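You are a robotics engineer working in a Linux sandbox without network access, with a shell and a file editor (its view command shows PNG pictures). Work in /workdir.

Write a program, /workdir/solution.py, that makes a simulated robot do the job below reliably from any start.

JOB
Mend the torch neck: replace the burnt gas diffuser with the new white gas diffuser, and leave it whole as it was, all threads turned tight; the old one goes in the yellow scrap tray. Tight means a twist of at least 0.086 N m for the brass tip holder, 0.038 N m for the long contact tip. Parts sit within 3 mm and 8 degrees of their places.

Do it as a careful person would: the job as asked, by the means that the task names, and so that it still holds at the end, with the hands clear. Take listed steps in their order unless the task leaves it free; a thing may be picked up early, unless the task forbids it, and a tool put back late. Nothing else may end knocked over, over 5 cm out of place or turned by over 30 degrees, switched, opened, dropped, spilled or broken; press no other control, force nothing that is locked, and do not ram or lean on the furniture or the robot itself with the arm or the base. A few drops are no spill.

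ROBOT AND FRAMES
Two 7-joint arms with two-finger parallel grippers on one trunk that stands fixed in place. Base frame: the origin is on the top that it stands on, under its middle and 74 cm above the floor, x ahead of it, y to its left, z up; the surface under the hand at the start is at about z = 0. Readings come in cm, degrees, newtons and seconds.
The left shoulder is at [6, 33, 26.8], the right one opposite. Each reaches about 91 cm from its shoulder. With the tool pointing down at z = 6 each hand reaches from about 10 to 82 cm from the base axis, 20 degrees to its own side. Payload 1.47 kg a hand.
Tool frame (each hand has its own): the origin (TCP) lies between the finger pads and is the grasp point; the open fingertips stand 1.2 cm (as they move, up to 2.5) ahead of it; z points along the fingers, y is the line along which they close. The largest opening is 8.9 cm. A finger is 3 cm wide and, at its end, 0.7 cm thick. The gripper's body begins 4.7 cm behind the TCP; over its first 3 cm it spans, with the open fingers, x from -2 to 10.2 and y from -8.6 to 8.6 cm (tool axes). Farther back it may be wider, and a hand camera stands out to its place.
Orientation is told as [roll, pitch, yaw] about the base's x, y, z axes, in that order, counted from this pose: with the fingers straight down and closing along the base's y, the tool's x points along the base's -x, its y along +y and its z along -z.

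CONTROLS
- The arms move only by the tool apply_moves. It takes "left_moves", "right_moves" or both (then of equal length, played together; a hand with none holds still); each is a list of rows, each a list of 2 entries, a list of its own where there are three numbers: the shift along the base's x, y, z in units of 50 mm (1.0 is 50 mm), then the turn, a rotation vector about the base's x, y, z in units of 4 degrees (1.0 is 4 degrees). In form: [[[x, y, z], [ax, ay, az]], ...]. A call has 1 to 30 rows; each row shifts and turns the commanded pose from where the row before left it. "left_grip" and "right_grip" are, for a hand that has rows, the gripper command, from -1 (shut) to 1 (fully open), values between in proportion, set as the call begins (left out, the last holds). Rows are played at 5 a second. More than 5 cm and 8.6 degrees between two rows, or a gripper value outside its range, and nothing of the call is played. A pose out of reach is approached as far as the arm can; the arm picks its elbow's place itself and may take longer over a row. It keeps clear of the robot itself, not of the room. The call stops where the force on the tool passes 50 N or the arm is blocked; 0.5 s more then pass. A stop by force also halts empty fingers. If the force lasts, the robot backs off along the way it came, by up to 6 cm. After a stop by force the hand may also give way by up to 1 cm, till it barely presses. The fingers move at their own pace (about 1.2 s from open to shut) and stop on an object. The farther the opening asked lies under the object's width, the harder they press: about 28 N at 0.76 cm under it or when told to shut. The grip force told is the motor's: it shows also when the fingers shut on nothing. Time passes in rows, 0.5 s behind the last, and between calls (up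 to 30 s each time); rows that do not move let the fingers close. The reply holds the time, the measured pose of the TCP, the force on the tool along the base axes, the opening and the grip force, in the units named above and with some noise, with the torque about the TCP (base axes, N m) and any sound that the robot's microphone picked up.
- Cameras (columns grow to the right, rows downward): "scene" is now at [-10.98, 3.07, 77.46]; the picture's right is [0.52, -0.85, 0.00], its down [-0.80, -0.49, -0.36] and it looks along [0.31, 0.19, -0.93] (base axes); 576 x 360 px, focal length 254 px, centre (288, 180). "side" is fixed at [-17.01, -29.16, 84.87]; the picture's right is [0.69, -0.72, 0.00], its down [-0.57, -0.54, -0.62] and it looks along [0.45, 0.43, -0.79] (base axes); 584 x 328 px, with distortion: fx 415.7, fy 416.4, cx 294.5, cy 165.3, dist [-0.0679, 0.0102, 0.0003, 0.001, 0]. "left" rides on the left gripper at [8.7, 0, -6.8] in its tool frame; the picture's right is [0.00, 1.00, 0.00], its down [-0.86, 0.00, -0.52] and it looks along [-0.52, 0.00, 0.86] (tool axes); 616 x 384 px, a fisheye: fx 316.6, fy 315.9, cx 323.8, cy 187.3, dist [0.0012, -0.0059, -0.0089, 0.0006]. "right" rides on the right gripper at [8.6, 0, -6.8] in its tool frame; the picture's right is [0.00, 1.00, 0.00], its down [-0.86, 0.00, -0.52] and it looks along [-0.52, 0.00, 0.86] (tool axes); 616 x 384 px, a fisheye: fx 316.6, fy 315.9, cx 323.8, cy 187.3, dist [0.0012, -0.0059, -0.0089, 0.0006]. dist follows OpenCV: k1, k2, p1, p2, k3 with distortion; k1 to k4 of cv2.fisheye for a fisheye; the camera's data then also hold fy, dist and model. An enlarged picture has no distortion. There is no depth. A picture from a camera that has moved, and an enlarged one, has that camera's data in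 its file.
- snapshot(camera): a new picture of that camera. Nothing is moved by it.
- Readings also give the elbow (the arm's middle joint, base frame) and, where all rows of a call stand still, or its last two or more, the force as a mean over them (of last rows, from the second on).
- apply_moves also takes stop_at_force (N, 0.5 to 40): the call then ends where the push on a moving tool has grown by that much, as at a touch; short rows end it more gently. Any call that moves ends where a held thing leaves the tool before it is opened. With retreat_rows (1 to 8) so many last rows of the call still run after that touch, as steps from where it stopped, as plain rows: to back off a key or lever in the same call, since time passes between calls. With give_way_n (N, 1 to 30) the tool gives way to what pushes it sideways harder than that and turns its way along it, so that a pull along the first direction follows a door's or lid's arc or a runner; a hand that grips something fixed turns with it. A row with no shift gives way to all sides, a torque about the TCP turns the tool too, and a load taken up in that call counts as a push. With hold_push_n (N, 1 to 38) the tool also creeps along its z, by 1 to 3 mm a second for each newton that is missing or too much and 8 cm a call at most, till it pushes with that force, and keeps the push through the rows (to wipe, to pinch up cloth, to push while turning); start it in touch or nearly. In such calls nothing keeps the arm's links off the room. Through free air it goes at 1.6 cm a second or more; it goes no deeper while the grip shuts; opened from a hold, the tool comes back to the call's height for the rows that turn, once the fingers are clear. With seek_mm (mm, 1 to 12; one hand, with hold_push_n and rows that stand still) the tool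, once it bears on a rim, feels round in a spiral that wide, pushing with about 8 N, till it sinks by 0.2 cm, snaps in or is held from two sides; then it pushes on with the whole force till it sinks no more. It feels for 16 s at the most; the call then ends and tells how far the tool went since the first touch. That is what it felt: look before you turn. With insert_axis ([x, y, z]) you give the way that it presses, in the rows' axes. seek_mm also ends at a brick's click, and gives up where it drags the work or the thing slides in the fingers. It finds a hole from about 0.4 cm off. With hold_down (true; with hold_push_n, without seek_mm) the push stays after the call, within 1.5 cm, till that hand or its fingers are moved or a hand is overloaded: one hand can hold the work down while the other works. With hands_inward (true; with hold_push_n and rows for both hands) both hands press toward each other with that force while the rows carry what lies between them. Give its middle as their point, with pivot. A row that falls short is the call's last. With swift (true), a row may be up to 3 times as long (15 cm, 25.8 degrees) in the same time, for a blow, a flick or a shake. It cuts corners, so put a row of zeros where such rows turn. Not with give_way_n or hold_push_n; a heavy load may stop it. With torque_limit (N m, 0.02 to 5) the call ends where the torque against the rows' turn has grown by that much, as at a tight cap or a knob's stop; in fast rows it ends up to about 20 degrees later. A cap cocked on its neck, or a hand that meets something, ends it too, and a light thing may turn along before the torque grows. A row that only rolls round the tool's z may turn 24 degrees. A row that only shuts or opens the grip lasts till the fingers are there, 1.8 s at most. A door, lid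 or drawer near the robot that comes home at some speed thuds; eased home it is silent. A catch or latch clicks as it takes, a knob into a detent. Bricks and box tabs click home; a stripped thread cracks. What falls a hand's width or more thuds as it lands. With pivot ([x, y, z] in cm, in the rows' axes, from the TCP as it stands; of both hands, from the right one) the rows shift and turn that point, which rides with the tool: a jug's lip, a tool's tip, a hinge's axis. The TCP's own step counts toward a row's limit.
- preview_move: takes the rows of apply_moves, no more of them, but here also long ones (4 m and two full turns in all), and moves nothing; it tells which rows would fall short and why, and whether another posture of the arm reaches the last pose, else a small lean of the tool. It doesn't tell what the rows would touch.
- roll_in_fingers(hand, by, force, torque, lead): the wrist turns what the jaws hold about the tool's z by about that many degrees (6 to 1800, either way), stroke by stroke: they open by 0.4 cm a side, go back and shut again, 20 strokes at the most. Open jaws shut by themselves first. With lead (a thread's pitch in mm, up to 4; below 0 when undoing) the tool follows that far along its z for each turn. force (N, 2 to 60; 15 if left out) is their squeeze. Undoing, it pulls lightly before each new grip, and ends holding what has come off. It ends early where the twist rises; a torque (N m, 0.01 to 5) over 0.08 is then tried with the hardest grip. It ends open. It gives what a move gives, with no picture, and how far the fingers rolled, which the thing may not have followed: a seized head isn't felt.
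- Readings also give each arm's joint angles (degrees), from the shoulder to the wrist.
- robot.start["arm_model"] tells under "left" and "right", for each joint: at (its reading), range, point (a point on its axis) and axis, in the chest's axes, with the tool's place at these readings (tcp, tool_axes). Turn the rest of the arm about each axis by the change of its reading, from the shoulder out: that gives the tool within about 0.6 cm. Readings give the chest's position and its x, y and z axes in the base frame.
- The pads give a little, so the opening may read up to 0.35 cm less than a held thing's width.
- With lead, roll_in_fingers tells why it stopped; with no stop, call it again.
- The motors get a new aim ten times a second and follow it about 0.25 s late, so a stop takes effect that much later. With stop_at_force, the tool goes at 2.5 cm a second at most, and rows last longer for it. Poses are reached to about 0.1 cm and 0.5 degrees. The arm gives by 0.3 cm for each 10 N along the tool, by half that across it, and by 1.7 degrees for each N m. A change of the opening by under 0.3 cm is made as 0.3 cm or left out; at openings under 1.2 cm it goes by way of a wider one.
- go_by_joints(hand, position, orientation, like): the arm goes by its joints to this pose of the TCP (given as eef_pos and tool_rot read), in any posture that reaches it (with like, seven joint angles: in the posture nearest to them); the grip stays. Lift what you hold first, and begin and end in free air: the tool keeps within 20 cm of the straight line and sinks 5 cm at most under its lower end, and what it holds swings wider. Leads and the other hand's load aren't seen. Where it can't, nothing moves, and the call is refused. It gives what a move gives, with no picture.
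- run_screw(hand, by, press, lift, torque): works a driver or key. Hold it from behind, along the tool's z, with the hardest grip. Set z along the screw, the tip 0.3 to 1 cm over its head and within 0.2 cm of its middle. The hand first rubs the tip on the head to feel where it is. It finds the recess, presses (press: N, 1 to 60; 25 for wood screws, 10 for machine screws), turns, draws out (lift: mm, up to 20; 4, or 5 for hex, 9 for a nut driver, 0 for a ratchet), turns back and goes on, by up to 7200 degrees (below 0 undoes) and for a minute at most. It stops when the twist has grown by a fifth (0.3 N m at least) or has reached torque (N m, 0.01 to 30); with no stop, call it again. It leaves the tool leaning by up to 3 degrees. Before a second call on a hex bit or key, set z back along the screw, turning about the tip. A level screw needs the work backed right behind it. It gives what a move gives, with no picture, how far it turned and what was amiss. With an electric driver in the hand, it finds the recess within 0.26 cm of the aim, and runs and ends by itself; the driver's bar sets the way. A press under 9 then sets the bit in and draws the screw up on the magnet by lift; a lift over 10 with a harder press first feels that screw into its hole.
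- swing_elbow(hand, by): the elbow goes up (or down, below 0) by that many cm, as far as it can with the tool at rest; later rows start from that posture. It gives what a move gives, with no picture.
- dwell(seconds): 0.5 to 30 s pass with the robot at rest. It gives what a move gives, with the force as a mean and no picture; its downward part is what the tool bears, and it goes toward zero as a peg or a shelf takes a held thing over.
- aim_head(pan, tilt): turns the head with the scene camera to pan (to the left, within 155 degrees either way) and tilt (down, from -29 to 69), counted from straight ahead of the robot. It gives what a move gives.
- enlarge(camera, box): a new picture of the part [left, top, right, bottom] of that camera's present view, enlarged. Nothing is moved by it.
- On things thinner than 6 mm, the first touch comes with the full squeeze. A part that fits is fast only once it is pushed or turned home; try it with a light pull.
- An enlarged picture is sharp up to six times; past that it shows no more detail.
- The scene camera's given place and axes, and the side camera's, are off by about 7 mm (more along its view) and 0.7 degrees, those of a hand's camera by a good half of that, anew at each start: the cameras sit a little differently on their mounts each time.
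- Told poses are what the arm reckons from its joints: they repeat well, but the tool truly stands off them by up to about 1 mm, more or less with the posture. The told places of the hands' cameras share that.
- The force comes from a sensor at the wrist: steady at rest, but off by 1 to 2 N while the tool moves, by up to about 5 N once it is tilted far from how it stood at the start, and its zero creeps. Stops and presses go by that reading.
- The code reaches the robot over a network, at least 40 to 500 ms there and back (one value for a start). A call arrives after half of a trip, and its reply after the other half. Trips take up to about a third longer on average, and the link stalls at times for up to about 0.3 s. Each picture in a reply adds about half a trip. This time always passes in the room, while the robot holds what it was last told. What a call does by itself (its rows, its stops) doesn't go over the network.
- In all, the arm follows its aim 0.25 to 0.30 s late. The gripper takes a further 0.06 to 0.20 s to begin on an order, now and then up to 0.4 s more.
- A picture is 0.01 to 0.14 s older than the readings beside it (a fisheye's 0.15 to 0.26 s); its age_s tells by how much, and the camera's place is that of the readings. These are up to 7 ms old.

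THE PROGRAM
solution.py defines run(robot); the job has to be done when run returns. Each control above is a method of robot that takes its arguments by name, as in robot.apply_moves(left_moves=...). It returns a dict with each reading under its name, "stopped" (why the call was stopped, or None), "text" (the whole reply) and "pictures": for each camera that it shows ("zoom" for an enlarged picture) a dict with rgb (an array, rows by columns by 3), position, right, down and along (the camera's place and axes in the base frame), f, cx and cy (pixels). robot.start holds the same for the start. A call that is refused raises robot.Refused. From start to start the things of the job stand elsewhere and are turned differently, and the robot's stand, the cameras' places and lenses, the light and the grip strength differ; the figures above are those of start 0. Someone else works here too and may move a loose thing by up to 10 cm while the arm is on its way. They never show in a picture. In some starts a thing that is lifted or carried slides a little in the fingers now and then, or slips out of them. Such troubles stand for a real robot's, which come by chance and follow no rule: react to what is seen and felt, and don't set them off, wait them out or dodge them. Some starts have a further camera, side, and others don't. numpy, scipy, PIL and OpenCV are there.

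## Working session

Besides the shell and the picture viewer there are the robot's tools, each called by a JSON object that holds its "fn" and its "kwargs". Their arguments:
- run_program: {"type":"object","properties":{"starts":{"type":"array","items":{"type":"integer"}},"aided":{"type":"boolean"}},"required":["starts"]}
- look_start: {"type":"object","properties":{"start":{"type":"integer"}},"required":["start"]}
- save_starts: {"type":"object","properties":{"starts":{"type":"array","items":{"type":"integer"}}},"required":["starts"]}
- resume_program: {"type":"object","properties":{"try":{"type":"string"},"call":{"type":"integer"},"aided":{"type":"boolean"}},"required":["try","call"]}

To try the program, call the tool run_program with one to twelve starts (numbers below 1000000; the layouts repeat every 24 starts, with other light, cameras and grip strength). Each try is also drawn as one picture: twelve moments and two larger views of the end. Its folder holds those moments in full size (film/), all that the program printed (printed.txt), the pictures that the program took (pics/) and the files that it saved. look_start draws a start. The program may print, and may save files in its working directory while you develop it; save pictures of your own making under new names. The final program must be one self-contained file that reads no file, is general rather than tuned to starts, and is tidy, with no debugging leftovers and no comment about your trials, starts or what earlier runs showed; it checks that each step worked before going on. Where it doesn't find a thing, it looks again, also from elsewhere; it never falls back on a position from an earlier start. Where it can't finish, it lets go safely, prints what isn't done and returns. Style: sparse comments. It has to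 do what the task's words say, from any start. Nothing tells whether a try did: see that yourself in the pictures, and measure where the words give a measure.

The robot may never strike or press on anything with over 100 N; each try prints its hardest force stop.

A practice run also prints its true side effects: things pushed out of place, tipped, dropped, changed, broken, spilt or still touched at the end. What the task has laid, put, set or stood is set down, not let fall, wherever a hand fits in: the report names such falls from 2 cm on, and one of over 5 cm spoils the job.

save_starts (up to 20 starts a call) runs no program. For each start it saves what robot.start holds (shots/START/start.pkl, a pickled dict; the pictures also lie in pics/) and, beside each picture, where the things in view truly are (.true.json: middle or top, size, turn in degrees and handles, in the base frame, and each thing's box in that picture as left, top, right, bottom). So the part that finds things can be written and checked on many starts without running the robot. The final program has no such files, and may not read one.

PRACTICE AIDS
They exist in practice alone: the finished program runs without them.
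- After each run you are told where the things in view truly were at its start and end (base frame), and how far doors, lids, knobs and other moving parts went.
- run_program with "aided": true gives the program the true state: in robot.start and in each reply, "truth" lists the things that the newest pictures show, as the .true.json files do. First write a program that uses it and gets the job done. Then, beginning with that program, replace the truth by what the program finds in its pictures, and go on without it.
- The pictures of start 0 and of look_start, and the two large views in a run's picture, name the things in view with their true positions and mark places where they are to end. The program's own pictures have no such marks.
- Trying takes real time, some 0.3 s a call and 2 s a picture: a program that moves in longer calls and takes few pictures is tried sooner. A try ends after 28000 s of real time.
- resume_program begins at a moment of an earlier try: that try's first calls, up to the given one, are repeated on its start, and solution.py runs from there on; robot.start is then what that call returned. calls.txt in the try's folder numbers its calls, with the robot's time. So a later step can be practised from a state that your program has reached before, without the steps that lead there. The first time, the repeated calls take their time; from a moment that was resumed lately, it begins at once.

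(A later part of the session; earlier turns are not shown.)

```bash
cd /workdir && cat dev/s4_job.py
```

```text
Grasp = namedtuple("Grasp", "pos angles opening width")

STATIONS = [(34, -45), (28, -26), (22, -5), (23, 16)]
MORE_STATIONS = [(42, -55), (40, -30), (28, 5), (32, 28), (20, -50)]
TWISTS = (-90, -60, -120, -30, -150, 0, 30, 60, 90, 120, 150)
LEFT_AT_REST = dict(position=[34, 67, 39], orientation=[0, 0, -156], like=[45, -35, -68, 95, -32, 99, 0])
RIGHT_AT_EASE = dict(position=[28, -56, 33], orientation=[0, 0, -136], like=[-46, -15, 0, 110, 0, 85, -90])
STAND_UP_PITCH = 60
FAINT, CLEAR = 0.4, 0.5
HOLDER_TIGHT, TIP_TIGHT = 0.086, 0.038


def is_standing(pose):
    return pose.axis[2] > 0.96


def is_lying(pose):
    return abs(pose.axis[2]) < 0.6


class Job:
    def __init__(self, robot):
        self.robot = robot
        self.hand = Hand(robot, "right")
        self.room = Room()
        self.mount = np.zeros(6)
        self.cast = self.lens = None
        self.overview = []
        self.neck = None
        self.places = {}
        self.held = self.in_hand = None
        self.lost_at = None

    # Looking

    def look(self, points=None):
        """The hand camera's whole picture, or an enlarged one round the points."""
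        if points is None:
            picture = self.robot.snapshot(camera="right")["pictures"]["right"]
            self.lens = picture, self.hand.pos, self.hand.rot
            if self.cast is None:
                self.cast = commonest_tint(picture["rgb"])
            return View(picture, self.mount, self.cast)
        picture, pos, rot = self.lens
        pixels = View(picture, self.mount, self.cast).project((points - self.hand.pos) @ self.hand.rot @ rot.T + pos)
        size = np.array(picture["rgb"].shape[1::-1])
        half = int(np.clip(np.ptp(pixels, axis=0).max() / 2, 52, size[1] / 2))
        u, v = np.clip((pixels.min(0) + pixels.max(0)) / 2, half, size - half).astype(int).tolist()
        reply = self.robot.enlarge(camera="right", box=[u - half, v - half, u + half, v + half])
        return View(reply["pictures"]["zoom"], self.mount, self.cast)

    def unhidden(self, view):
        return lambda points: ~self.hand.hides(points, view.origin)

    def visit(self, station):
        pos = np.array([*station, 32.0])
        angles = np.array([0, 25, self.hand.yaw_at(pos, -120)])
        if self.room.surroundings is not None:
            return self.travel(pos, angles)
        self.move([(self.hand.pos + UP * max(0, 32 - self.hand.pos[2]), self.hand.angles), (pos, angles)])
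        return True

    def survey(self):
        for station in STATIONS + MORE_STATIONS:
            self.visit(station)
            self.overview.append((station, self.look()))
            if len(self.overview) >= len(STATIONS) and self.room.survey([view for _, view in self.overview]):
                return
        raise Failure("cannot find the " + " or the ".join(s.name for s in self.room.slabs if s.centre is None))

    def relocate(self, slab):
        """Look from above whether the tray or the board is still where it was."""
        for station, _ in sorted(self.overview, key=lambda item: apart(item[0], slab.centre))[:3]:
            if self.visit(station) and slab.locate([self.look()]):
                return

    def calibrate(self):
        """Learn the neck's place and the camera's true mount from views of the nozzle's mouth."""
        top = NOZZLE.seat + NOZZLE.length
        mouth = Pose(self.room.plate.centre + (top - MOUTH.length) * UP, UP)
        self.places[NOZZLE] = Pose(self.room.plate.centre + NOZZLE.seat * UP, UP)
        sightings = []
        for offset, twist in (((0, 0, 14), -130), ((3, 5, 6), -130), ((3, -5, 6), -130), ((0, 0, 4.5), -140),
                              ((0, 0, 4.5), -50), ((0, 0, 4.5), 40), ((0, 0, 12), 40), ((0, 0, 4.5), -100)):
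            pos = mouth.foot + offset
            if not self.travel(pos, np.array([0, 0, self.hand.yaw_at(mouth.foot, twist)])):
                continue
            view = self.look(MOUTH.bounds(mouth, 1.5))
            toward = unit(view.origin - mouth.foot)
            guesses = [Pose(mouth.foot + nearer * toward, UP) for nearer in np.arange(-3, 3, 0.4)]
            seen, share = self.fit(view, MOUTH, guesses, 2.5, (1, 1, 1, 0, 0, 0))
            note("cal", seen.foot, share)  # dbg
            if share > 0.7:
                sightings.append((view, view.axes @ (seen.foot - view.origin)))

        def misfit(x):
            errors = []
            for view, sight in sightings:
                view.remount(x[:6])
                error = sight - view.axes @ (np.r_[x[6:], mouth.foot[2]] - view.origin)
                errors.append(error - 0.7 * unit(sight) * (error @ unit(sight)))
            return np.r_[np.ravel(errors) / 0.02, x[:3] / (0.3, 0.3, 0.7), x[3:6] / 0.008]

        if len(sightings) < 4:
            raise Failure("cannot see the nozzle on the neck")
        fit = least_squares(misfit, np.r_[np.zeros(6), mouth.foot[:2]], loss="soft_l1")
        note("mount", fit.x, np.abs(fit.fun).max())  # dbg
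        self.mount, self.neck = fit.x[:6], np.r_[fit.x[6:], 0]
        for _, view in self.overview:
            view.remount(self.mount)
        self.room.survey([view for _, view in self.overview])
        self.room.plate.centre = self.neck.copy()
        self.places = {part: Pose(self.neck + part.seat * UP, UP) for part in (NOZZLE, HOLDER, WASHER, OLD)}
        self.places[NEW] = Pose(self.room.board.centre + self.room.board.height * UP, UP)

    def fit(self, view, shape, guesses, reach, slack, frame=np.eye(3), by_colour=False):
        """The best pose that lies within reach of one of the guesses, and its share of found edges."""
        keep = self.unhidden(view)
        starts = slide(view, shape, guesses, reach, keep, by_colour)[:8] if reach else guesses
        fits = [refine([view], shape, pose, slack, frame, keep) for pose in starts]
        if by_colour:
            fits = [(pose, share * min(1, len(shape.outline(pose, view.origin)[0]) / 80))
                    for pose, share in fits if view.likeness(shape, pose) > 0.6]
        return max(fits, key=lambda fit: fit[1], default=(guesses[0], 0.0))

    def recognise(self, view, part, point, hints=()):
        """The part's likeliest pose near that point, in any attitude, and its share of found edges."""
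        pixel, level = view.project(point), self.room.level(point)
        reach, step = 1.5 + part.length / 3, min(12, 48 / part.length)
        ways = (1,) if part.reversible else (1, -1)

        def best(guesses, reach):
            return self.fit(view, part, guesses, reach, (0.4, 0.4, 0.7, 8, 8, 8), by_colour=True)

        def resting(axis, higher=0.0):
            height = higher + abs(axis[2]) * part.length / 2 + np.hypot(*axis[:2]) * part.radius
            return part.at(view.on_level(pixel, level + height), axis)

        def closer(pose):
            middle, turn, rise = part.middle(pose), bearing(pose.axis), np.degrees(np.arcsin(pose.axis[2]))
            rises = rise - np.clip(rise, -10, 10) + np.linspace(-24, 24, 9)
            return best([pose] + [
                part.at(middle + nearer * unit(view.origin - middle), way * heading(turn + swing * step, rise))
                for nearer, swing, rise, way in product((-1, 0, 1, 2), np.linspace(-0.7, 0.7, 4), rises, ways)], 1.0)

        fits = [best([resting(way * UP, higher) for way in ways for higher in (-1, 0, 1, 2)], reach)]
        fits += [closer(pose) for pose in hints if not is_standing(pose)]
        for rises in ((0, 17, -17), (35, -35, 52, -52, 68, -68)):
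            rough, _ = best([resting(way * heading(turn, rise))
                             for turn, rise, way in product(np.arange(0, 180, step), rises, ways)], reach)
            fits.append(closer(rough))
            pose, share = max(fits, key=lambda fit: fit[1])
            if share > 0.65:
                break
        note("  recognise", part.name, point, pose, share, view.likeness(part, pose))  # dbg
        return pose, share if apart(part.middle(pose), self.neck) > 2 else 0.0

    def inspect(self, part, guess):
        """Take a close look at a part off the neck; gives its pose or None."""
        self.places[part] = guess
        middle = part.middle(guess)
        if not self.hover(part, part.top(guess) + 5.5):
            return None
        views = [self.look(part.bounds(guess, 1.5))]
        if is_standing(guess) and abs(guess.foot[2] - self.room.level(middle)) < 0.1:
            pose, share = self.fit(views[0], part, [guess], 1.2, (0.3, 0.3, 0.02, 0, 0, 0), by_colour=True)
            note("  inspect", part.name, pose.foot, share, views[0].likeness(part, pose))  # dbg
            if share > 0.55:
                return pose
        first, share = self.recognise(views[0], part, middle, [guess])
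        if share < FAINT:
            return None
        self.places[part] = first
        twists = [twist for twist in TWISTS if abs(twist - self.hand.twist) > 50]
        if not self.hover(part, part.top(first) + 5.5, twists):
            return first if share > CLEAR else None
        views.append(self.look(part.bounds(first, 1.5)))
        second, second_share = self.recognise(views[1], part, part.middle(first), [first])
        if second_share < FAINT and share > 0.7:
            return first
        pose, share = reconcile(views, part, first, second if second_share > FAINT else first)
        note("  two views", part.name, pose, share)  # dbg
        if part.reversible and pose.axis[2] < 0:
            pose = part.at(part.middle(pose), -pose.axis)
        if pose.axis[2] > 0.997:
            pose = part.at(part.middle(pose), UP)
        return pose if share > CLEAR else None

    def over_neck(self, height):
        if not self.travel(self.neck + height * UP, self.neck_angles()):
            raise Failure("cannot reach the neck")

    def neck_angles(self):
        return np.array([0, 0, self.hand.yaw_at(self.neck, -110)])

    @staticmethod
    def neck_top(part):
        """The height of what the part has to pass over on the neck."""
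        return HOLDER.seat + HOLDER.length if part is NOZZLE else STUD_TOP

    def on_neck(self, pose):
        return apart(pose.foot, self.neck) < 1 and pose.foot[2] > 6

    def spot_on_neck(self, part):
        """The part's pose on the neck, seated or riding higher, or None."""
        self.over_neck(max([STUD_TOP] + [pose.foot[2] + p.length for p, pose in self.places.items()
                                         if self.on_neck(pose)] + [part.seat + part.length]) + 4.6)
        view = self.look(part.bounds(Pose(self.neck + (part.seat + 1) * UP, UP), 1))
        play = 0.03 + 0.012 * part.length
        guesses = [Pose(self.neck + z * UP, UP) for z in np.arange(part.seat, self.neck_top(part), 0.3)]
        fits = [refine([view], part, guess, (play, play, 0.2, 4, 4, 0), keep=self.unhidden(view), rough=0.25)
                for guess in guesses]
        if max(share for _, share in fits) < 0.6:
            guesses = [Pose(guess.foot, heading(turn, 85.5)) for guess in guesses for turn in range(0, 360, 45)]
            fits.append(self.fit(view, part, guesses, 0.3, (0.1, 0.1, 0.3, 4, 4, 0), by_colour=True))
        fits = [(pose, share) for pose, share in fits
                if share > 0.45 and apart(pose.foot, self.neck) < 0.6 and view.likeness(part, pose) > 0.3]
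        pose, share = max(fits, key=lambda fit: fit[1], default=(None, 0))
        note("  on neck", part.name, pose and pose.foot - self.neck - part.seat * UP, pose and pose.axis, share, pose and view.likeness(part, pose))  # dbg
        return pose

    def sight_neck(self):
        """Bring the neck's place up to date for the arm's present posture."""
        shape = HOLDER if HOLDER in self.places and self.on_neck(self.places[HOLDER]) else NECK
        guess = Pose(self.neck + (HOLDER.seat * UP if shape is HOLDER else 0), UP)
        view = self.look(self.neck + np.outer((5.5, 14.5 if shape is HOLDER else 12), UP))
        pose, share = self.fit(view, shape, [guess], 0, (0.1, 0.1, 0.03, 0, 0, 0))
        note("  neck", pose.foot - guess.foot, share)  # dbg
        if share > 0.35 and apart(pose.foot, self.neck) < 0.25:
            self.neck = pose.foot * (1, 1, 0)

    def sight_held(self):
        """Measure how the part sits in the fingers now, as it may have slid."""
        part, pose, rot = self.held, self.held_pose(), self.hand.rot
        view = self.look(part.bounds(Pose(pose.foot - 0.4 * UP, pose.axis), 0.4))
        best, share = self.fit(view, part, [pose], 0, (0.1, 0.05, 0.06, 0.3, 1, 0), rot)
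        axes = Rot.from_rotvec(np.outer((-12, -6, 0, 6, 12), rot[:, 1]), degrees=True).apply(pose.axis)
        guesses = [part.at(part.middle(pose) - drop * UP, axis)
                   for drop, axis in product(np.arange(0, 0.8 + part.length / 4, 0.3), axes)]
        slid, slid_share = self.fit(view, part, guesses, 0.5, (0.3, 0.05, 0.3, 0.3, 6, 0), rot)
        note("  held", part.name, (best.foot - pose.foot) @ rot, best.axis @ rot, share, "|", (slid.foot - pose.foot) @ rot, slid.axis @ rot, slid_share)  # dbg
        if slid_share > share + 0.06:
            best, share = slid, slid_share
        if share > 0.35:
            self.take_in(part, best)
        else:
            self.move([(self.hand.pos, self.hand.angles)])
        check_held(self)  # dbg
        return share > 0.35

    def find(self, part):
        """Where the part is: where it was last seen, else wherever the room looks changed."""
        if self.hand.flipped:
            self.unwind()
        last = self.places.get(part)
        near = self.lost_at if last is None else last.foot
        pose = None
        if last is not None and not self.on_neck(last):
            pose = self.inspect(part, last)
        elif apart(near, self.neck) < 3:
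            pose = self.spot_on_neck(part)
        for stations in (self.overview, self.overview[::-1]):
            if pose is None:
                pose = self.search(part, near, stations)
        if pose is None:
            pose = self.spot_on_neck(part)
        if pose is None:
            raise Failure(f"cannot find the {part.name}")
        self.places[part] = pose
        check_found(part, pose)  # dbg
        return pose

    def search(self, part, near, stations):
        note("search", part.name, near)  # dbg
        self.places.pop(part, None)
        self.move([(self.hand.pos + UP * max(0, 20 - self.hand.pos[2]), self.hand.angles)])
        self.hand.grip(FULL_OPENING)
        for station, before in sorted(stations, key=lambda item: apart(item[0], near)):
            if not self.visit(station):
                continue
            view = self.look()
            for slab in (self.room.tray, self.room.board):
                slab.locate([view])
            spots = changes(before, view, part) + [(self.room.board.centre + 2 * UP, 0.3)] * (part is NEW)
            spots = [(weight / (20 + apart(point, near) + 4 * height), point) for point, weight in spots
                     if (height := height_at(self.room.surroundings, point)) < WALL]
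< truncated lines 289-572 >

    def free_spots(self, nearest):
        """Places on the mat from that far off the arm's base, those with the most room round them first."""
        out = apart(GRID, self.hand.base)
        merit = np.minimum(elbow_room(self.room.relief(self.places), 0), 12) - 0.04 * apart(GRID, self.neck)
        merit[(out < nearest) | (out > 52) | (GRID[..., 0] < 20)] = -99
        for _ in range(6):
            spot = GRID[np.unravel_index(merit.argmax(), merit.shape)]
            merit[apart(GRID, spot) < 6] = -99
            yield spot

    def park(self):
        """Set the held part down on the free mat: upright if it can be, else ready to be stood up."""
        relief = cv2.dilate(self.room.relief(self.places), disc(1.5))
        for choosy, pitch in product((True, False), self.attitudes()):
            axis = rotation([0, pitch, 0]) @ self.in_hand.axis
            lying = choosy and abs(axis[2]) < 0.6 and pitch < 40
            twists = sorted(TWISTS, key=lambda twist: abs(twist + (60 if lying or pitch > 40 else 90)))
            for spot, twist in product(self.free_spots(26 + 6 * choosy + 6 * lying), twists[:7] if choosy else twists):
                yaw = self.hand.yaw_at(spot, twist)
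                if lying:
                    if not self.can_stand_up(spot, yaw, relief):
                        continue
                    yaw = self.hand.yaw_at(spot, -180) - (self.hand.yaw_at(spot, -180) - yaw + bearing(axis)) % 360
                if self.set_down(spot, np.array([0, pitch, yaw]), relief):
                    return
        raise Failure(f"no room to set the {self.held.name} down")

    def can_stand_up(self, spot, yaw, relief):
        """Whether the hand could come in low at a part that lies there and points that way."""
        angles, pos = np.array([0, STAND_UP_PITCH, yaw]), spot + 1.2 * heading(yaw) + 2.6 * UP
        return (self.lowest(relief, hull(3, 3), pos, angles) < pos[2] + 0.6
                and any(self.hand.reaches(way + [(pos, angles)]) for way in self.routes(pos + 3 * UP, angles)[:1]))

    def set_down(self, point, angles, relief):
        part, opening = self.held, min(self.hand.opening + 1.4, FULL_OPENING)
        pos = self.tool_for(point, angles)
        rise = max(0, self.lowest(relief, hull(opening, self.hand.opening), pos, angles) + 0.1 - pos[2])
        above = pos + max(rise + 2, self.sag() + 0.7) * UP
        if rise > 1.4 or not self.travel(above, angles, then=[(pos + rise * UP, angles)]):
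            return False
        self.sight_held()
        pos = self.tool_for(point, angles)
        for _ in range(2):
            self.move([(pos * (0, 0, 1) + self.hand.pos * (1, 1, 0) - 0.4 * UP, angles)], step=0.25, stop_at_force=3)
            if self.hand.pos[2] < pos[2] + rise + 0.4:
                break
        else:
            self.shift(3 * UP)
            self.relocate(self.room.tray)
            return False
        note("  set down", part.name, self.hand.pos - pos, self.hand.read("contact_force"))  # dbg
        self.ease()
        pose = self.held_pose()
        if abs(pose.axis[2]) > 0.96:
            middle = part.middle(pose) * (1, 1, 0) + (point[2] + part.length / 2) * UP
            pose = part.at(middle, UP if part.reversible or pose.axis[2] > 0 else -UP)
        self.let_go(pose)
        return True

    def ease(self):
        """Take the push off what the held part rests on."""
        self.shift(0.03 * max(0.0, self.hand.read("contact_force")[2] - 2) * UP)

    def let_go(self, pose):
        part, self.held = self.held, None
        self.places[part] = pose
        self.hand.grip(self.hand.opening + 1.4)
        self.shift((max(part.top(pose), STUD_TOP * self.on_neck(pose)) + 5.5 - self.hand.pos[2]) * UP, step=1.5)

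    # Work at the neck

    def straddle(self, part, height, width):
        """Lower the open fingers round the neck until their tips are at that height."""
        self.hand.grip(width + 1.4)
        pos, angles = self.neck + (height + fingertip(width)) * UP, self.neck_angles()
        self.hand.settle(self.neck + self.hand.pos[2] * UP, angles)
        if not self.descend(pos, angles):
            raise Setback(f"cannot get the fingers round the {part.name}")

    def take_off(self, part):
        pose = self.places[part]
        if part is HOLDER:
            self.unscrew()
        else:
            self.straddle(part, pose.foot[2] + part.pinch, 2 * part.radius)
            self.close_on(part, pose, 2 * part.radius)
        if self.shift((self.neck_top(part) + 1.8 - self.held_pose().foot[2]) * UP, step=0.6, stop_at_force=35):
            note("!!! stuck", self.hand.reading["stopped"])  # dbg
            self.let_go(self.held_pose())
            raise Setback(f"the {part.name} does not come off")

    def roll(self, **arguments):
        stopped = self.hand.call("roll_in_fingers", hand="right", **arguments)
        note("  roll", stopped, self.hand.pos - self.neck, self.hand.angles, self.hand.opening, self.hand.reading["text"].split("\n")[-1])  # dbg
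        return stopped

    def unscrew(self):
        for squeeze in (30, 30, 40, 60, 60, 60):
            pose = self.places[HOLDER]
            self.straddle(HOLDER, pose.foot[2] + HOLDER.pinch, 2 * HOLDER.radius)
            rest = self.hand.pos[2] - pose.foot[2]
            if "still held" in self.roll(by=-1800, force=squeeze, lead=-1.25):
                self.hand.grip(0)
                self.take_in(HOLDER, Pose(self.hand.pos + rest * self.hand.rot[:, 2], -self.hand.rot[:, 2]))
                self.check_hold()
                return
            self.stand_off()
            if not self.on_neck(self.find(HOLDER)):
                raise Setback("the tip holder fell off the neck")
        raise Failure("the tip holder does not come loose")

    def stand_off(self):
        """Open the fingers and leave the neck upward."""
        self.hand.grip(max(3.0, self.hand.opening))
        self.shift(max(0.0, 19.5 - self.hand.pos[2]) * UP, step=1.5)

    def put_on(self, part):
        """Lower the held part over the neck until it bears, and say how high its foot is then."""
        top, goal = self.neck_top(part), part.seat + 0.4 * (part is HOLDER)
        push = 28 if part is NOZZLE else 5

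        def aim(height):
            angles = self.neck_angles() - (0, self.lean_in_hand(), 0)
            return self.neck + height * UP - rotation(angles) @ self.in_hand.foot, angles

        if not self.travel(*aim(top + max(2, self.sag() + 0.7))):
            raise Failure("cannot reach the neck")
        for _ in range(3):
            self.sight_held()
            if abs(self.lean_in_hand()) > 15:
                self.park()
                raise Setback(f"the {part.name} has turned in the fingers")
            if not self.hand.is_at(*aim(top + 2), 0.5):
                self.move([aim(top + 2)], step=1.0)
            self.sight_neck()
            self.move([aim(top + 0.4)], step=1.0)
            self.hand.settle(*aim(top + 0.4))
            for _ in range(4):
                before = self.held_pose().foot[2]
                light = part is NOZZLE and before > goal + 1.8
                self.shift((goal + (1.5 if light else -0.2 - 0.03 * push) - before) * UP, step=0.3,
                           stop_at_force=6 if light else push)
                height, force = self.held_pose().foot[2], self.hand.read("contact_force")
                note("  lowered", part.name, round(height - goal, 2), force, self.hand.reading["stopped"])  # dbg
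                if height < goal + 0.12:
                    return
                if np.hypot(*force[:2]) > 1:
                    self.shift(force * (0.02, 0.02, 0))
            self.shift((top + 2 - self.held_pose().foot[2]) * UP, step=0.6)
        self.park()
        raise Setback(f"the {part.name} does not go on")

    def fit_part(self, part):
        self.put_on(part)
        self.ease()
        self.let_go(self.held_pose())
        pose = self.find(part)
        if not self.on_neck(pose) or pose.foot[2] > part.seat + 0.25:
            raise Setback(f"the {part.name} is not seated")

    def screw_on(self, part):
        self.put_on(part)
        self.ease()
        self.places[part] = self.held_pose()
        off = self.in_hand.foot - (fingertip(2 * part.radius) - part.pinch) * UP
        self.held = None
        tight = np.hypot(*off[:2]) < 0.06 and abs(off[2]) < 0.3 and abs(self.lean_in_hand()) < 1.5 and self.run_down()
        for attempt in range(8):
            self.stand_off()
            pose = self.find(part)
            home = self.on_neck(pose) and pose.foot[2] < part.seat + 0.1
            if tight and home:
                return
            if tight or not self.on_neck(pose):
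                break
            self.straddle(part, pose.foot[2] + part.pinch, 2 * part.radius)
            if home and attempt % 2 == 0:
                tight = "torque grew" in self.wring(72, torque_limit=2 * HOLDER_TIGHT)
            else:
                tight = self.run_down()
        self.stand_off()
        raise Setback("the tip holder is not screwed home")

    def run_down(self):
        """Screw the tip holder on; true if the strokes ended at a good deal more than the twist asked for."""
        told = re.search(r"([0-9.]+) N m", self.roll(by=1800, force=20, lead=1.25))
        return bool(told) and float(told[1]) > 1.4 * HOLDER_TIGHT

    def wring(self, by, **options):
        """Shut the fingers and turn them clockwise."""
        self.hand.grip(0)
        return self.hand.play([[[0, 0, 0], [0, 0, -1]]] * (by // 4), **options)

    def tighten_tip(self):
        """Twist the contact tip till the fingers slip on it, and feel how much that takes."""
        for attempt in range(10):
            self.over_neck(19.5)
            self.straddle(HOLDER, HOLDER.seat + 1.9, 1.0)
            if attempt > 1:
                self.roll(by=360, force=30, lead=1.0)
            idle = self.hand.read("wrist_torque")[2]
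            self.wring(36 + 12 * (attempt % 3))
            twist = self.hand.read("wrist_torque")[2] - idle
            note("  tip twist", twist, self.hand.opening)  # dbg
            self.stand_off()
            if twist > 1.15 * TIP_TIGHT:
                return
        raise Failure("the contact tip does not come tight")

    def scrap(self, part):
        tray, pitch = self.room.tray, min(self.attitudes(), key=abs)
        for lean, twist in product((0, 12, 25), TWISTS):
            outward = unit((tray.centre - self.hand.base) * (1, 1, 0))
            point = tray.centre + np.clip(22 - apart(tray.centre, self.hand.base), 0, 2.5) * outward + 0.4 * UP
            angles = np.array([0, pitch + lean, self.hand.yaw_at(point, twist)])
            if self.set_down(point, angles, cv2.dilate(self.room.relief(self.places), disc(0.5))):
                if not self.in_tray(part):
                    raise Setback(f"the {part.name} is not in the tray")
                return
        raise Failure("cannot reach into the tray")

    def in_tray(self, part):
        self.relocate(self.room.tray)
        middle = part.middle(self.find(part))
        return self.room.tray.inset(middle) > 0.5 and middle[2] < 2.2

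    def put_aside(self, part):
        self.park()
        self.find(part)

    # The steps

    def take(self, part, upright):
        for _ in range(5):
            pose = self.find(part)
            if self.on_neck(pose):
                return self.take_off(part)
            self.pick(part, turn_up=upright)
            if not upright or (abs(self.lean_in_hand()) < 8 and abs(self.in_hand.axis[1]) < 0.2):
                return
            self.park()
        raise Setback(f"the {part.name} does not stay upright")

    def handle(self, part, deliver, upright=False):
        for attempt in range(9):
            try:
                self.take(part, upright)
                deliver(part)
                return
            except Setback as setback:
                print(f"Trying again: {setback}.")
                roomy = 2 * part.radius + 1.4
                self.hand.grip(min(self.hand.opening + 1.0, roomy) if self.hand.opening > 0.4 else roomy)
                self.shift(max(3.0, 19.5 - self.hand.pos[2]) * UP, step=1.5)
                if attempt % 2:
                    self.unwind()
        raise Failure(f"too many setbacks with the {part.name}")

    def discard(self):
        try:
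            self.handle(OLD, self.scrap)
        except Failure:
            if self.held or not self.in_tray(OLD):
                raise

    def prepare(self):
        """The left arm leans out of the way; the right one does the work."""
        left, rest = Hand(self.robot, "left"), np.array(LEFT_AT_REST["position"], float)
        left.follow([(left.pos + UP * max(0, rest[2] - left.pos[2]), left.angles),
                     (rest, np.array([0, 0, left.yaw_at(rest, left.twist)]))])
        with suppress(self.robot.Refused):
            left.call("go_by_joints", hand="left", **LEFT_AT_REST)
        note("left", left.read("joint angles"), left.reading["time_s"])  # dbg
        self.hand.reading = left.reading
        self.survey()
        self.calibrate()

    def steps(self):
        return [("find the neck, the tray and the spares board", self.prepare),
                ("pull off the nozzle", lambda: self.handle(NOZZLE, self.put_aside)),
                ("unscrew the tip holder", lambda: self.handle(HOLDER, self.put_aside)),
                ("lift off the washer", lambda: self.handle(WASHER, self.put_aside)),
                ("put the burnt diffuser in the tray", self.discard),
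                ("fit the new diffuser", lambda: self.handle(NEW, self.fit_part, upright=True)),
                ("fit the washer", lambda: self.handle(WASHER, self.fit_part, upright=True)),
                ("screw the tip holder tight", lambda: self.handle(HOLDER, self.screw_on, upright=True)),
                ("turn the contact tip tight", self.tighten_tip),
                ("push on the nozzle", lambda: self.handle(NOZZLE, self.fit_part, upright=True)),
                ("see that the burnt diffuser is still in the tray", lambda: self.in_tray(OLD) or self.discard())]

    def withdraw(self):
        """Put down what is still held and lift the hand clear."""
        with suppress(Failure, Setback, self.robot.Refused):
            if self.held:
                self.park()
        self.hand.shift(max(0.0, 30 - self.hand.pos[2]) * UP)


def run(robot):
    robot = spy(robot)  # dbg
    job = Job(robot)
    steps = job.steps()
    for number, (name, step) in enumerate(steps):
        note("==", name, job.hand.reading["time_s"])  # dbg
        try:
            step()
        except Exception as trouble:
            note(traceback.format_exc())  # dbg
            print(f"Stopped: {trouble}. Not done: {'; '.join(name for name, _ in steps[number:])}.")
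            break
    else:
        print("Done: the new diffuser is in the neck and the burnt one in the tray.")
    job.withdraw()
    final_report(job)  # dbg
```

{"fn": "run_program", "kwargs": {"starts": [50,51,52,53,54,55,56,57], "aided": true}}

```text
start 50: the program ran to its end; ended at 868 s after 440 calls; force stops 0; side effects: none; picture: runs/037_start50/film.png
truly, at the start (base frame, cm): white gas diffuser middle [25.1, 10.3, 1.9], turned -111.0 degrees; long contact tip middle [24.5, -7.0, 12.9], turned -90.0 degrees; push-on nozzle middle [24.5, -7.0, 10.5], turned -90.0 degrees; scrap tray top [23.5, -27.9, 0.4], turned -111.0 degrees; leaflet middle [49.5, -11.5, 12.8], turned -84.0 degrees; yellow scrap tray middle [23.5, -27.9, 1.4], turned -111.0 degrees; torch neck stand middle [24.5, -7.0, 5.6], turned -90.0 degrees; spares board middle [25.1, 10.3, 0.9], turned -111.0 degrees
truly, at the end (base frame, cm): white gas diffuser middle [24.6, -6.9, 8.7], turned -127.0 degrees; long contact tip middle [24.5, -7.0, 12.9], turned -70.0 degrees; push-on nozzle middle [24.6, -6.9, 10.5], turned -107.0 degrees; burnt gas diffuser middle [25.7, -27.3, 1.4], turned -178.0 degrees; scrap tray top [23.5, -27.9, 0.4], turned -111.0 degrees; torch neck stand middle [24.5, -7.0, 5.6], turned -90.0 degrees; yellow scrap tray middle [23.5, -27.9, 1.4], turned -111.0 degrees; leaflet middle [49.5, -11.5, 12.8], turned -84.0 degrees; blanket weight middle [32.4, 63.5, 2.3], turned -90.0 degrees; blanket weight middle [25.1, 64.3, 2.3], turned -90.0 degrees; spares board middle [25.1, 10.3, 0.9], turned -111.0 degrees; blanket weight middle [17.9, 63.5, 2.3], turned -90.0 degrees; weight rack middle [21.5, 72.5, 0.9], turned -90.0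 degrees; blanket weight middle [10.6, 64.3, 2.3], turned -90.0 degrees; orange spatter blanket middle [24.5, 43.9, 2.3], its own corners [[22.6, 45.0, 0.1], [19.7, 30.6, 2.7], [24.0, 42.9, 6.7], [31.9, 59.5, 0.6]], 24% lying open
Trying again: the nozzle slipped out of the fingers.
Trying again: the new diffuser slipped out of the fingers.
Trying again: the nozzle slipped out of the fingers.
Done: the new diffuser is in the neck and the burnt one in the tray.
CHECK ok [2.2 0.6 0. ] t 867.2 pics 83 drops 2

start 51: the program ran to its end; ended at 439 s after 213 calls; force stops 0; side effects: none; picture: runs/037_start51/film.png
truly, at the start (base frame, cm): white gas diffuser middle [26.0, 25.8, 1.9], turned -79.0 degrees; long contact tip middle [24.5, 8.0, 12.9], turned -90.0 degrees; push-on nozzle middle [24.5, 8.0, 10.5], turned -90.0 degrees; scrap tray top [23.8, -8.2, 0.4], turned -91.0 degrees; leaflet middle [49.9, 8.5, 12.8], turned -83.0 degrees; yellow scrap tray middle [23.8, -8.2, 1.4], turned -91.0 degrees; torch neck stand middle [24.5, 8.0, 5.6], turned -90.0 degrees; contact tip box middle [53.5, 40.0, 1.4], turned -90.0 degrees; gas nozzle box middle [61.5, 40.0, 1.8], turned -90.0 degrees
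truly, at the end (base frame, cm): white gas diffuser middle [26.0, 25.8, 1.9], turned -79.0 degrees; red insulating washer middle [37.9, -37.5, 0.3], turned 176.0 degrees; long contact tip middle [50.4, -25.1, 2.6], turned -124.0 degrees; push-on nozzle middle [37.1, -24.5, 4.0], turned -161.0 degrees; burnt gas diffuser middle [23.9, -8.0, 1.4], turned -121.0 degrees; scrap tray top [23.8, -8.2, 0.4], turned -91.0 degrees; torch neck stand middle [24.5, 8.0, 5.6], turned -90.0 degrees; yellow scrap tray middle [23.8, -8.2, 1.4], turned -91.0 degrees; leaflet middle [49.9, 8.5, 12.8], turned -83.0 degrees; orange spatter blanket middle [24.5, 58.9, 2.3], its own corners [[22.6, 60.0, 0.1], [19.7, 45.6, 2.7], [24.0, 57.9, 6.7], [31.9, 74.5, 0.6]], 24% lying open; blanket weight middle [32.4, 78.5, 2.3], turned -90.0 degrees; blanket weight middle [25.1, 79.3, 2.3], turned -90.0 degrees; spares board middle [26.0, 25.8, 0.9], turned -79.0 degrees; blanket weight middle [17.9, 78.5, 2.3], turned -90.0 degrees
Stopped: too many indices for array: array is 0-dimensional, but 1 were indexed. Not done: put the burnt diffuser in the tray; fit the new diffuser; fit the washer; screw the tip holder tight; turn the contact tip tight; push on the nozzle; see that the burnt diffuser is still in the tray.
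CHECK [('push-on nozzle', [12.6, -32.5, -6.5], 0), ('brass tip holder', [25.9, -33.1, -10.3], 0), ('long contact tip', [25.9, -33.1, -10.2], 0), ('red insulating washer', [13.4, -45.5, -9.7], 0), ('white gas diffuser', [1.5, 17.8, -6.8], 0)] [0.1 0.2 0. ] t 438.7 pics 57 drops 0

start 52: the program ran to its end; ended at 821 s after 423 calls; force stops 0; side effects: none; picture: runs/037_start52/film.png
truly, at the start (base frame, cm): white gas diffuser middle [26.3, 14.5, 1.9], turned -109.0 degrees; long contact tip middle [24.5, -2.0, 12.9], turned -90.0 degrees; push-on nozzle middle [24.5, -2.0, 10.5], turned -90.0 degrees; scrap tray top [25.4, -20.0, 0.4], turned -97.0 degrees; leaflet middle [50.3, -3.1, 12.8], turned -103.0 degrees; yellow scrap tray middle [25.4, -20.0, 1.4], turned -97.0 degrees; torch neck stand middle [24.5, -2.0, 5.6], turned -90.0 degrees; spares board middle [26.3, 14.5, 0.9], turned -109.0 degrees
truly, at the end (base frame, cm): white gas diffuser middle [24.5, -1.9, 8.7], turned -103.0 degrees; long contact tip middle [24.5, -2.0, 12.9], turned -142.0 degrees; push-on nozzle middle [24.6, -2.0, 10.5], turned -87.0 degrees; burnt gas diffuser middle [28.4, -19.2, 1.4], turned -135.0 degrees; scrap tray top [25.4, -20.0, 0.4], turned -97.0 degrees; torch neck stand middle [24.5, -2.0, 5.6], turned -90.0 degrees; yellow scrap tray middle [25.4, -20.0, 1.4], turned -97.0 degrees; leaflet middle [50.3, -3.1, 12.8], turned -103.0 degrees; blanket weight middle [32.3, 68.5, 2.3], turned -90.0 degrees; blanket weight middle [25.1, 69.3, 2.3], turned -90.0 degrees; spares board middle [26.3, 14.6, 0.9], turned -109.0 degrees; blanket weight middle [17.8, 68.5, 2.3], turned -90.0 degrees; weight rack middle [21.5, 77.5, 0.9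], turned -90.0 degrees; orange spatter blanket middle [24.5, 48.9, 2.3], its own corners [[22.6, 50.0, 0.1], [19.7, 35.6, 2.7], [24.0, 47.9, 6.7], [31.9, 64.5, 0.6]], 24% lying open; blanket weight middle [10.6, 69.3, 2.3], turned -90.0 degrees
Trying again: the new diffuser slipped out of the fingers.
Trying again: the new diffuser slipped out of the fingers.
Done: the new diffuser is in the neck and the burnt one in the tray.
CHECK ok [3.  0.8 0. ] t 820.9 pics 70 drops 2

start 53: the program ran to its end; ended at 838 s after 449 calls; force stops 0; side effects: none; picture: runs/037_start53/film.png
truly, at the start (base frame, cm): white gas diffuser middle [24.4, 25.2, 1.9], turned -120.0 degrees; long contact tip middle [24.5, 8.0, 12.9], turned -90.0 degrees; push-on nozzle middle [24.5, 8.0, 10.5], turned -90.0 degrees; scrap tray top [23.6, -11.7, 0.4], turned -51.0 degrees; leaflet middle [46.4, 9.4, 12.8], turned -94.0 degrees; spares board middle [24.4, 25.2, 0.9], turned -120.0 degrees; contact tip box middle [53.5, 40.0, 1.4], turned -90.0 degrees; yellow scrap tray middle [23.6, -11.7, 1.4], turned -51.0 degrees; torch neck stand middle [24.5, 8.0, 5.6], turned -90.0 degrees; orange spatter blanket middle [24.4, 58.9, 2.3], its own corners [[22.6, 60.0, 0.1], [19.7, 45.6, 2.7], [24.0, 57.9, 6.7], [31.9, 74.5, 0.6]], 24% lying open
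truly, at the end (base frame, cm): white gas diffuser middle [24.5, 8.0, 8.7], turned -108.0 degrees; long contact tip middle [24.5, 8.0, 12.9], turned -73.0 degrees; push-on nozzle middle [24.5, 8.0, 10.5], turned -89.0 degrees; burnt gas diffuser middle [23.4, -11.8, 1.4], turned 48.0 degrees; scrap tray top [23.6, -11.7, 0.4], turned -51.0 degrees; torch neck stand middle [24.5, 8.0, 5.6], turned -90.0 degrees; yellow scrap tray middle [23.6, -11.7, 1.4], turned -51.0 degrees; leaflet middle [46.4, 9.4, 12.8], turned -94.0 degrees; orange spatter blanket middle [24.4, 58.9, 2.3], its own corners [[22.6, 60.0, 0.1], [19.7, 45.6, 2.7], [24.0, 57.9, 6.7], [31.9, 74.5, 0.6]], 24% lying open; blanket weight middle [32.3, 78.5, 2.3], turned -90.0 degrees; blanket weight middle [25.1, 79.3, 2.3], turned -90.0 degrees; spares board middle [24.4, 25.2, 0.9], turned -120.0 degrees; blanket weight middle [17.8, 78.5, 2.3], turned -90.0 degrees
Trying again: the tip holder slipped out of the fingers.
Trying again: the burnt diffuser slipped out of the fingers.
Done: the new diffuser is in the neck and the burnt one in the tray.
CHECK ok [-0.2 -0.1  0. ] t 837.7 pics 81 drops 2

start 54: the program ran to its end; ended at 816 s after 462 calls; force stops 0; side effects: none; picture: runs/037_start54/film.png
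truly, at the start (base frame, cm): white gas diffuser middle [23.4, 16.9, 1.9], turned -124.0 degrees; long contact tip middle [24.5, -2.0, 12.9], turned -90.0 degrees; push-on nozzle middle [24.5, -2.0, 10.5], turned -90.0 degrees; scrap tray top [26.1, -20.2, 0.4], turned -92.0 degrees; yellow scrap tray middle [26.1, -20.2, 1.4], turned -92.0 degrees; leaflet middle [49.4, -1.8, 12.8], turned -107.0 degrees; torch neck stand middle [24.5, -2.0, 5.6], turned -90.0 degrees; spares board middle [23.4, 16.9, 0.9], turned -124.0 degrees
truly, at the end (base frame, cm): white gas diffuser middle [24.5, -2.0, 8.7], turned -120.0 degrees; long contact tip middle [24.5, -2.0, 12.9], turned 172.0 degrees; push-on nozzle middle [24.5, -2.0, 10.5], turned -87.0 degrees; burnt gas diffuser middle [26.0, -20.3, 1.4], turned -136.0 degrees; scrap tray top [26.1, -20.2, 0.4], turned -92.0 degrees; torch neck stand middle [24.5, -2.0, 5.6], turned -90.0 degrees; yellow scrap tray middle [26.1, -20.2, 1.4], turned -92.0 degrees; leaflet middle [49.4, -1.8, 12.8], turned -107.0 degrees; blanket weight middle [32.4, 68.5, 2.3], turned -90.0 degrees; blanket weight middle [25.1, 69.3, 2.3], turned -90.0 degrees; blanket weight middle [17.9, 68.5, 2.3], turned -90.0 degrees; spares board middle [23.4, 16.9, 0.9], turned -124.0 degrees; weight rack middle [21.5, 77.5, 0.9], turned -90.0 degrees; orange spatter blanket middle [24.5, 48.9, 2.3], its own corners [[22.6, 50.0, 0.1], [19.7, 35.6, 2.7], [24.0, 47.9, 6.7], [31.9, 64.5, 0.6]], 24% lying open; blanket weight middle [10.6, 69.3, 2.3], turned -90.0 degrees
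Trying again: the new diffuser slipped out of the fingers.
Trying again: the tip holder slipped out of the fingers.
Done: the new diffuser is in the neck and the burnt one in the tray.
CHECK ok [-0.1 -0.1  0. ] t 816.1 pics 81 drops 2

start 55: the program ran to its end; ended at 950 s after 524 calls; force stops 0; side effects: none; picture: runs/037_start55/film.png
truly, at the start (base frame, cm): white gas diffuser middle [25.0, 17.2, 1.9], turned -55.0 degrees; long contact tip middle [24.5, -2.0, 12.9], turned -90.0 degrees; push-on nozzle middle [24.5, -2.0, 10.5], turned -90.0 degrees; scrap tray top [23.4, -24.3, 0.4], turned -88.0 degrees; yellow scrap tray middle [23.4, -24.3, 1.4], turned -88.0 degrees; leaflet middle [49.6, -0.7, 12.8], turned -89.0 degrees; torch neck stand middle [24.5, -2.0, 5.6], turned -90.0 degrees; spares board middle [25.0, 17.2, 0.9], turned -55.0 degrees
truly, at the end (base frame, cm): white gas diffuser middle [24.5, -1.9, 8.7], turned -45.0 degrees; long contact tip middle [24.5, -2.0, 12.9], turned 53.0 degrees; push-on nozzle middle [24.5, -2.0, 10.5], turned -65.0 degrees; burnt gas diffuser middle [25.7, -23.2, 1.4], turned -82.0 degrees; scrap tray top [23.4, -24.3, 0.4], turned -88.0 degrees; torch neck stand middle [24.5, -2.0, 5.6], turned -90.0 degrees; yellow scrap tray middle [23.4, -24.3, 1.4], turned -88.0 degrees; leaflet middle [49.6, -0.7, 12.8], turned -89.0 degrees; blanket weight middle [32.3, 68.5, 2.3], turned -90.0 degrees; blanket weight middle [25.1, 69.3, 2.3], turned -90.0 degrees; blanket weight middle [17.8, 68.5, 2.3], turned -90.0 degrees; spares board middle [25.0, 17.2, 0.9], turned -55.0 degrees; weight rack middle [21.5, 77.5, 0.9], turned -90.0 degrees; orange spatter blanket middle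 [24.5, 48.9, 2.3], its own corners [[22.6, 50.0, 0.1], [19.7, 35.6, 2.7], [24.0, 47.9, 6.7], [31.9, 64.5, 0.6]], 24% lying open; blanket weight middle [10.6, 69.3, 2.3], turned -90.0 degrees
Trying again: the nozzle slipped out of the fingers.
Trying again: the tip holder slipped out of the fingers.
Trying again: the washer slipped out of the fingers.
Trying again: the washer slipped out of the fingers.
Done: the new diffuser is in the neck and the burnt one in the tray.
CHECK ok [2.3 1.1 0. ] t 949.1 pics 90 drops 2

start 56: the program ran to its end; ended at 778 s after 405 calls; force stops 0; side effects: none; picture: runs/037_start56/film.png
truly, at the start (base frame, cm): white gas diffuser middle [27.2, 12.8, 1.9], turned -82.0 degrees; long contact tip middle [24.5, -2.0, 12.9], turned -90.0 degrees; push-on nozzle middle [24.5, -2.0, 10.5], turned -90.0 degrees; scrap tray top [23.1, -20.0, 0.4], turned -110.0 degrees; leaflet middle [46.5, 3.0, 12.8], turned -92.0 degrees; spares board middle [27.2, 12.8, 0.9], turned -82.0 degrees; torch neck stand middle [24.5, -2.0, 5.6], turned -90.0 degrees; contact tip box middle [53.5, 30.0, 1.4], turned -90.0 degrees; yellow scrap tray middle [23.1, -20.0, 1.4], turned -110.0 degrees; gas nozzle box middle [61.5, 30.0, 1.8], turned -90.0 degrees
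truly, at the end (base frame, cm): white gas diffuser middle [24.6, -1.9, 8.7], turned -33.0 degrees; long contact tip middle [24.5, -2.0, 12.9], turned -48.0 degrees; push-on nozzle middle [24.5, -2.0, 10.5], turned -87.0 degrees; burnt gas diffuser middle [23.6, -19.7, 1.4], turned -131.0 degrees; scrap tray top [23.1, -20.0, 0.4], turned -110.0 degrees; torch neck stand middle [24.5, -2.0, 5.6], turned -90.0 degrees; yellow scrap tray middle [23.1, -20.0, 1.4], turned -110.0 degrees; leaflet middle [46.5, 3.0, 12.8], turned -92.0 degrees; blanket weight middle [32.3, 68.5, 2.3], turned -90.0 degrees; blanket weight middle [25.1, 69.3, 2.3], turned -90.0 degrees; spares board middle [27.2, 12.8, 0.9], turned -82.0 degrees; blanket weight middle [17.8, 68.5, 2.3], turned -90.0 degrees; weight rack middle [21.5, 77.5, 0.9], turned -90.0 degrees; orange spatter blanket middle [24.5, 48.9, 2.3], its own corners [[22.6, 50.0, 0.1], [19.7, 35.6, 2.7], [24.0, 47.9, 6.7], [31.9, 64.5, 0.6]], 24% lying open; blanket weight middle [10.6, 69.3, 2.3], turned -90.0 degrees
Trying again: the new diffuser slipped out of the fingers.
Trying again: the washer slipped out of the fingers.
Done: the new diffuser is in the neck and the burnt one in the tray.
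CHECK ok [0.5 0.3 0. ] t 777.7 pics 71 drops 2

start 57: the program ran to its end; ended at 939 s after 448 calls; force stops 0; side effects: none; picture: runs/037_start57/film.png
truly, at the start (base frame, cm): white gas diffuser middle [23.7, 15.9, 1.9], turned -108.0 degrees; long contact tip middle [24.5, -2.0, 12.9], turned -90.0 degrees; push-on nozzle middle [24.5, -2.0, 10.5], turned -90.0 degrees; scrap tray top [25.2, -19.5, 0.4], turned -70.0 degrees; leaflet middle [50.4, -3.4, 12.8], turned -109.0 degrees; yellow scrap tray middle [25.2, -19.5, 1.4], turned -70.0 degrees; spares board middle [23.7, 15.9, 0.9], turned -108.0 degrees; torch neck stand middle [24.5, -2.0, 5.6], turned -90.0 degrees; contact tip box middle [53.5, 30.0, 1.4], turned -90.0 degrees; gas nozzle box middle [61.5, 30.0, 1.8], turned -90.0 degrees
truly, at the end (base frame, cm): white gas diffuser middle [24.5, -2.0, 8.7], turned -99.0 degrees; long contact tip middle [24.5, -2.0, 12.9], turned 31.0 degrees; push-on nozzle middle [24.5, -2.0, 10.5], turned -88.0 degrees; burnt gas diffuser middle [25.2, -19.4, 1.4], turned -125.0 degrees; scrap tray top [25.2, -19.5, 0.4], turned -70.0 degrees; torch neck stand middle [24.5, -2.0, 5.6], turned -90.0 degrees; yellow scrap tray middle [25.2, -19.5, 1.4], turned -70.0 degrees; leaflet middle [50.4, -3.4, 12.8], turned -109.0 degrees; blanket weight middle [32.4, 68.5, 2.3], turned -90.0 degrees; blanket weight middle [25.1, 69.3, 2.3], turned -90.0 degrees; spares board middle [23.7, 15.9, 0.9], turned -108.0 degrees; blanket weight middle [17.9, 68.5, 2.3], turned -90.0 degrees; weight rack middle [21.5, 77.5, 0.9], turned -90.0 degrees; orange spatter blanket middle [24.5, 48.9, 2.3], its own corners [[22.6, 50.0, 0.1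], [19.7, 35.6, 2.7], [24.0, 47.9, 6.7], [31.9, 64.5, 0.6]], 24% lying open; blanket weight middle [10.6, 69.3, 2.3], turned -90.0 degrees
Trying again: the burnt diffuser slipped out of the fingers.
Trying again: the tip holder slipped out of the fingers.
Done: the new diffuser is in the neck and the burnt one in the tray.
CHECK ok [0.  0.1 0. ] t 938.7 pics 84 drops 2
```

```bash
cd /workdir && f=$(find runs/037_start51 -name log.txt) && tail -45 $f | cut -c1-220
```

```text
[ 51]   recognise burnt diffuser [ 37.703 -37.218   1.   ] [ 37.81 -37.15  -1.  ]^[0. 0. 1.] 0.00 0.00
[ 52]   recognise burnt diffuser [ 37.677 -21.065   1.   ] [ 37.78 -20.59  -1.  ]^[0. 0. 1.] 0.00 0.00
[ 53]   recognise burnt diffuser [ 37.4   -25.631   1.   ] [ 37.5  -25.27  -1.  ]^[0. 0. 1.] 0.00 0.00
[ 54]   recognise burnt diffuser [ 51.161 -23.886   1.   ] [ 51.6  -23.49  -1.  ]^[0. 0. 1.] 0.00 0.00
[ 55]   on neck burnt diffuser None None 0 None
[ 56] slab yellow tray [(array([23.728, -8.215, 88.   ,  0.663]), np.float64(0.27))]
[ 56] Traceback (most recent call last):
  File "solution.py", line 1479, in discard
    self.handle(OLD, self.scrap)
    ~~~~~~~~~~~^^^^^^^^^^^^^^^^^
  File "solution.py", line 1466, in handle
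    deliver(part)
    ~~~~~~~^^^^^^
  File "solution.py", line 1435, in scrap
    if not self.in_tray(part):
           ~~~~~~~~~~~~^^^^^^
  File "solution.py", line 1442, in in_tray
    middle = part.middle(self.find(part))
                         ~~~~~~~~~^^^^^^
  File "solution.py", line 915, in find
    raise Failure(f"cannot find the {part.name}")
<run_path>.Failure: cannot find the burnt diffuser

During handling of the above exception, another exception occurred:

Traceback (most recent call last):
  File "solution.py", line 1524, in run
    step()
    ~~~~^^
  File "solution.py", line 1481, in discard
    if self.held or not self.in_tray(OLD):
                        ~~~~~~~~~~~~^^^^^
  File "solution.py", line 1442, in in_tray
    middle = part.middle(self.find(part))
                         ~~~~~~~~~^^^^^^
  File "solution.py", line 907, in find
    elif apart(near, self.neck) < 3:
         ~~~~~^^^^^^^^^^^^^^^^^
  File "solution.py", line 56, in apart
    return np.linalg.norm(np.asarray(a)[..., :2] - np.asarray(b)[..., :2], axis=-1)
                          ~~~~~~~~~~~~~^^^^^^^^^
IndexError: too many indices for array: array is 0-dimensional, but 1 were indexed

[ 56] PRINT Stopped: too many indices for array: array is 0-dimensional, but 1 were indexed. Not done: put the burnt diffuser in the tray; fit the new diffuser; fit the washer; screw the tip holder tight; turn the contac
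[ 57] PRINT CHECK [('push-on nozzle', [12.6, -32.5, -6.5], 0), ('brass tip holder', [25.9, -33.1, -10.3], 0), ('long contact tip', [25.9, -33.1, -10.2], 0), ('red insulating washer', [13.4, -45.5, -9.7], 0), ('white gas 
```

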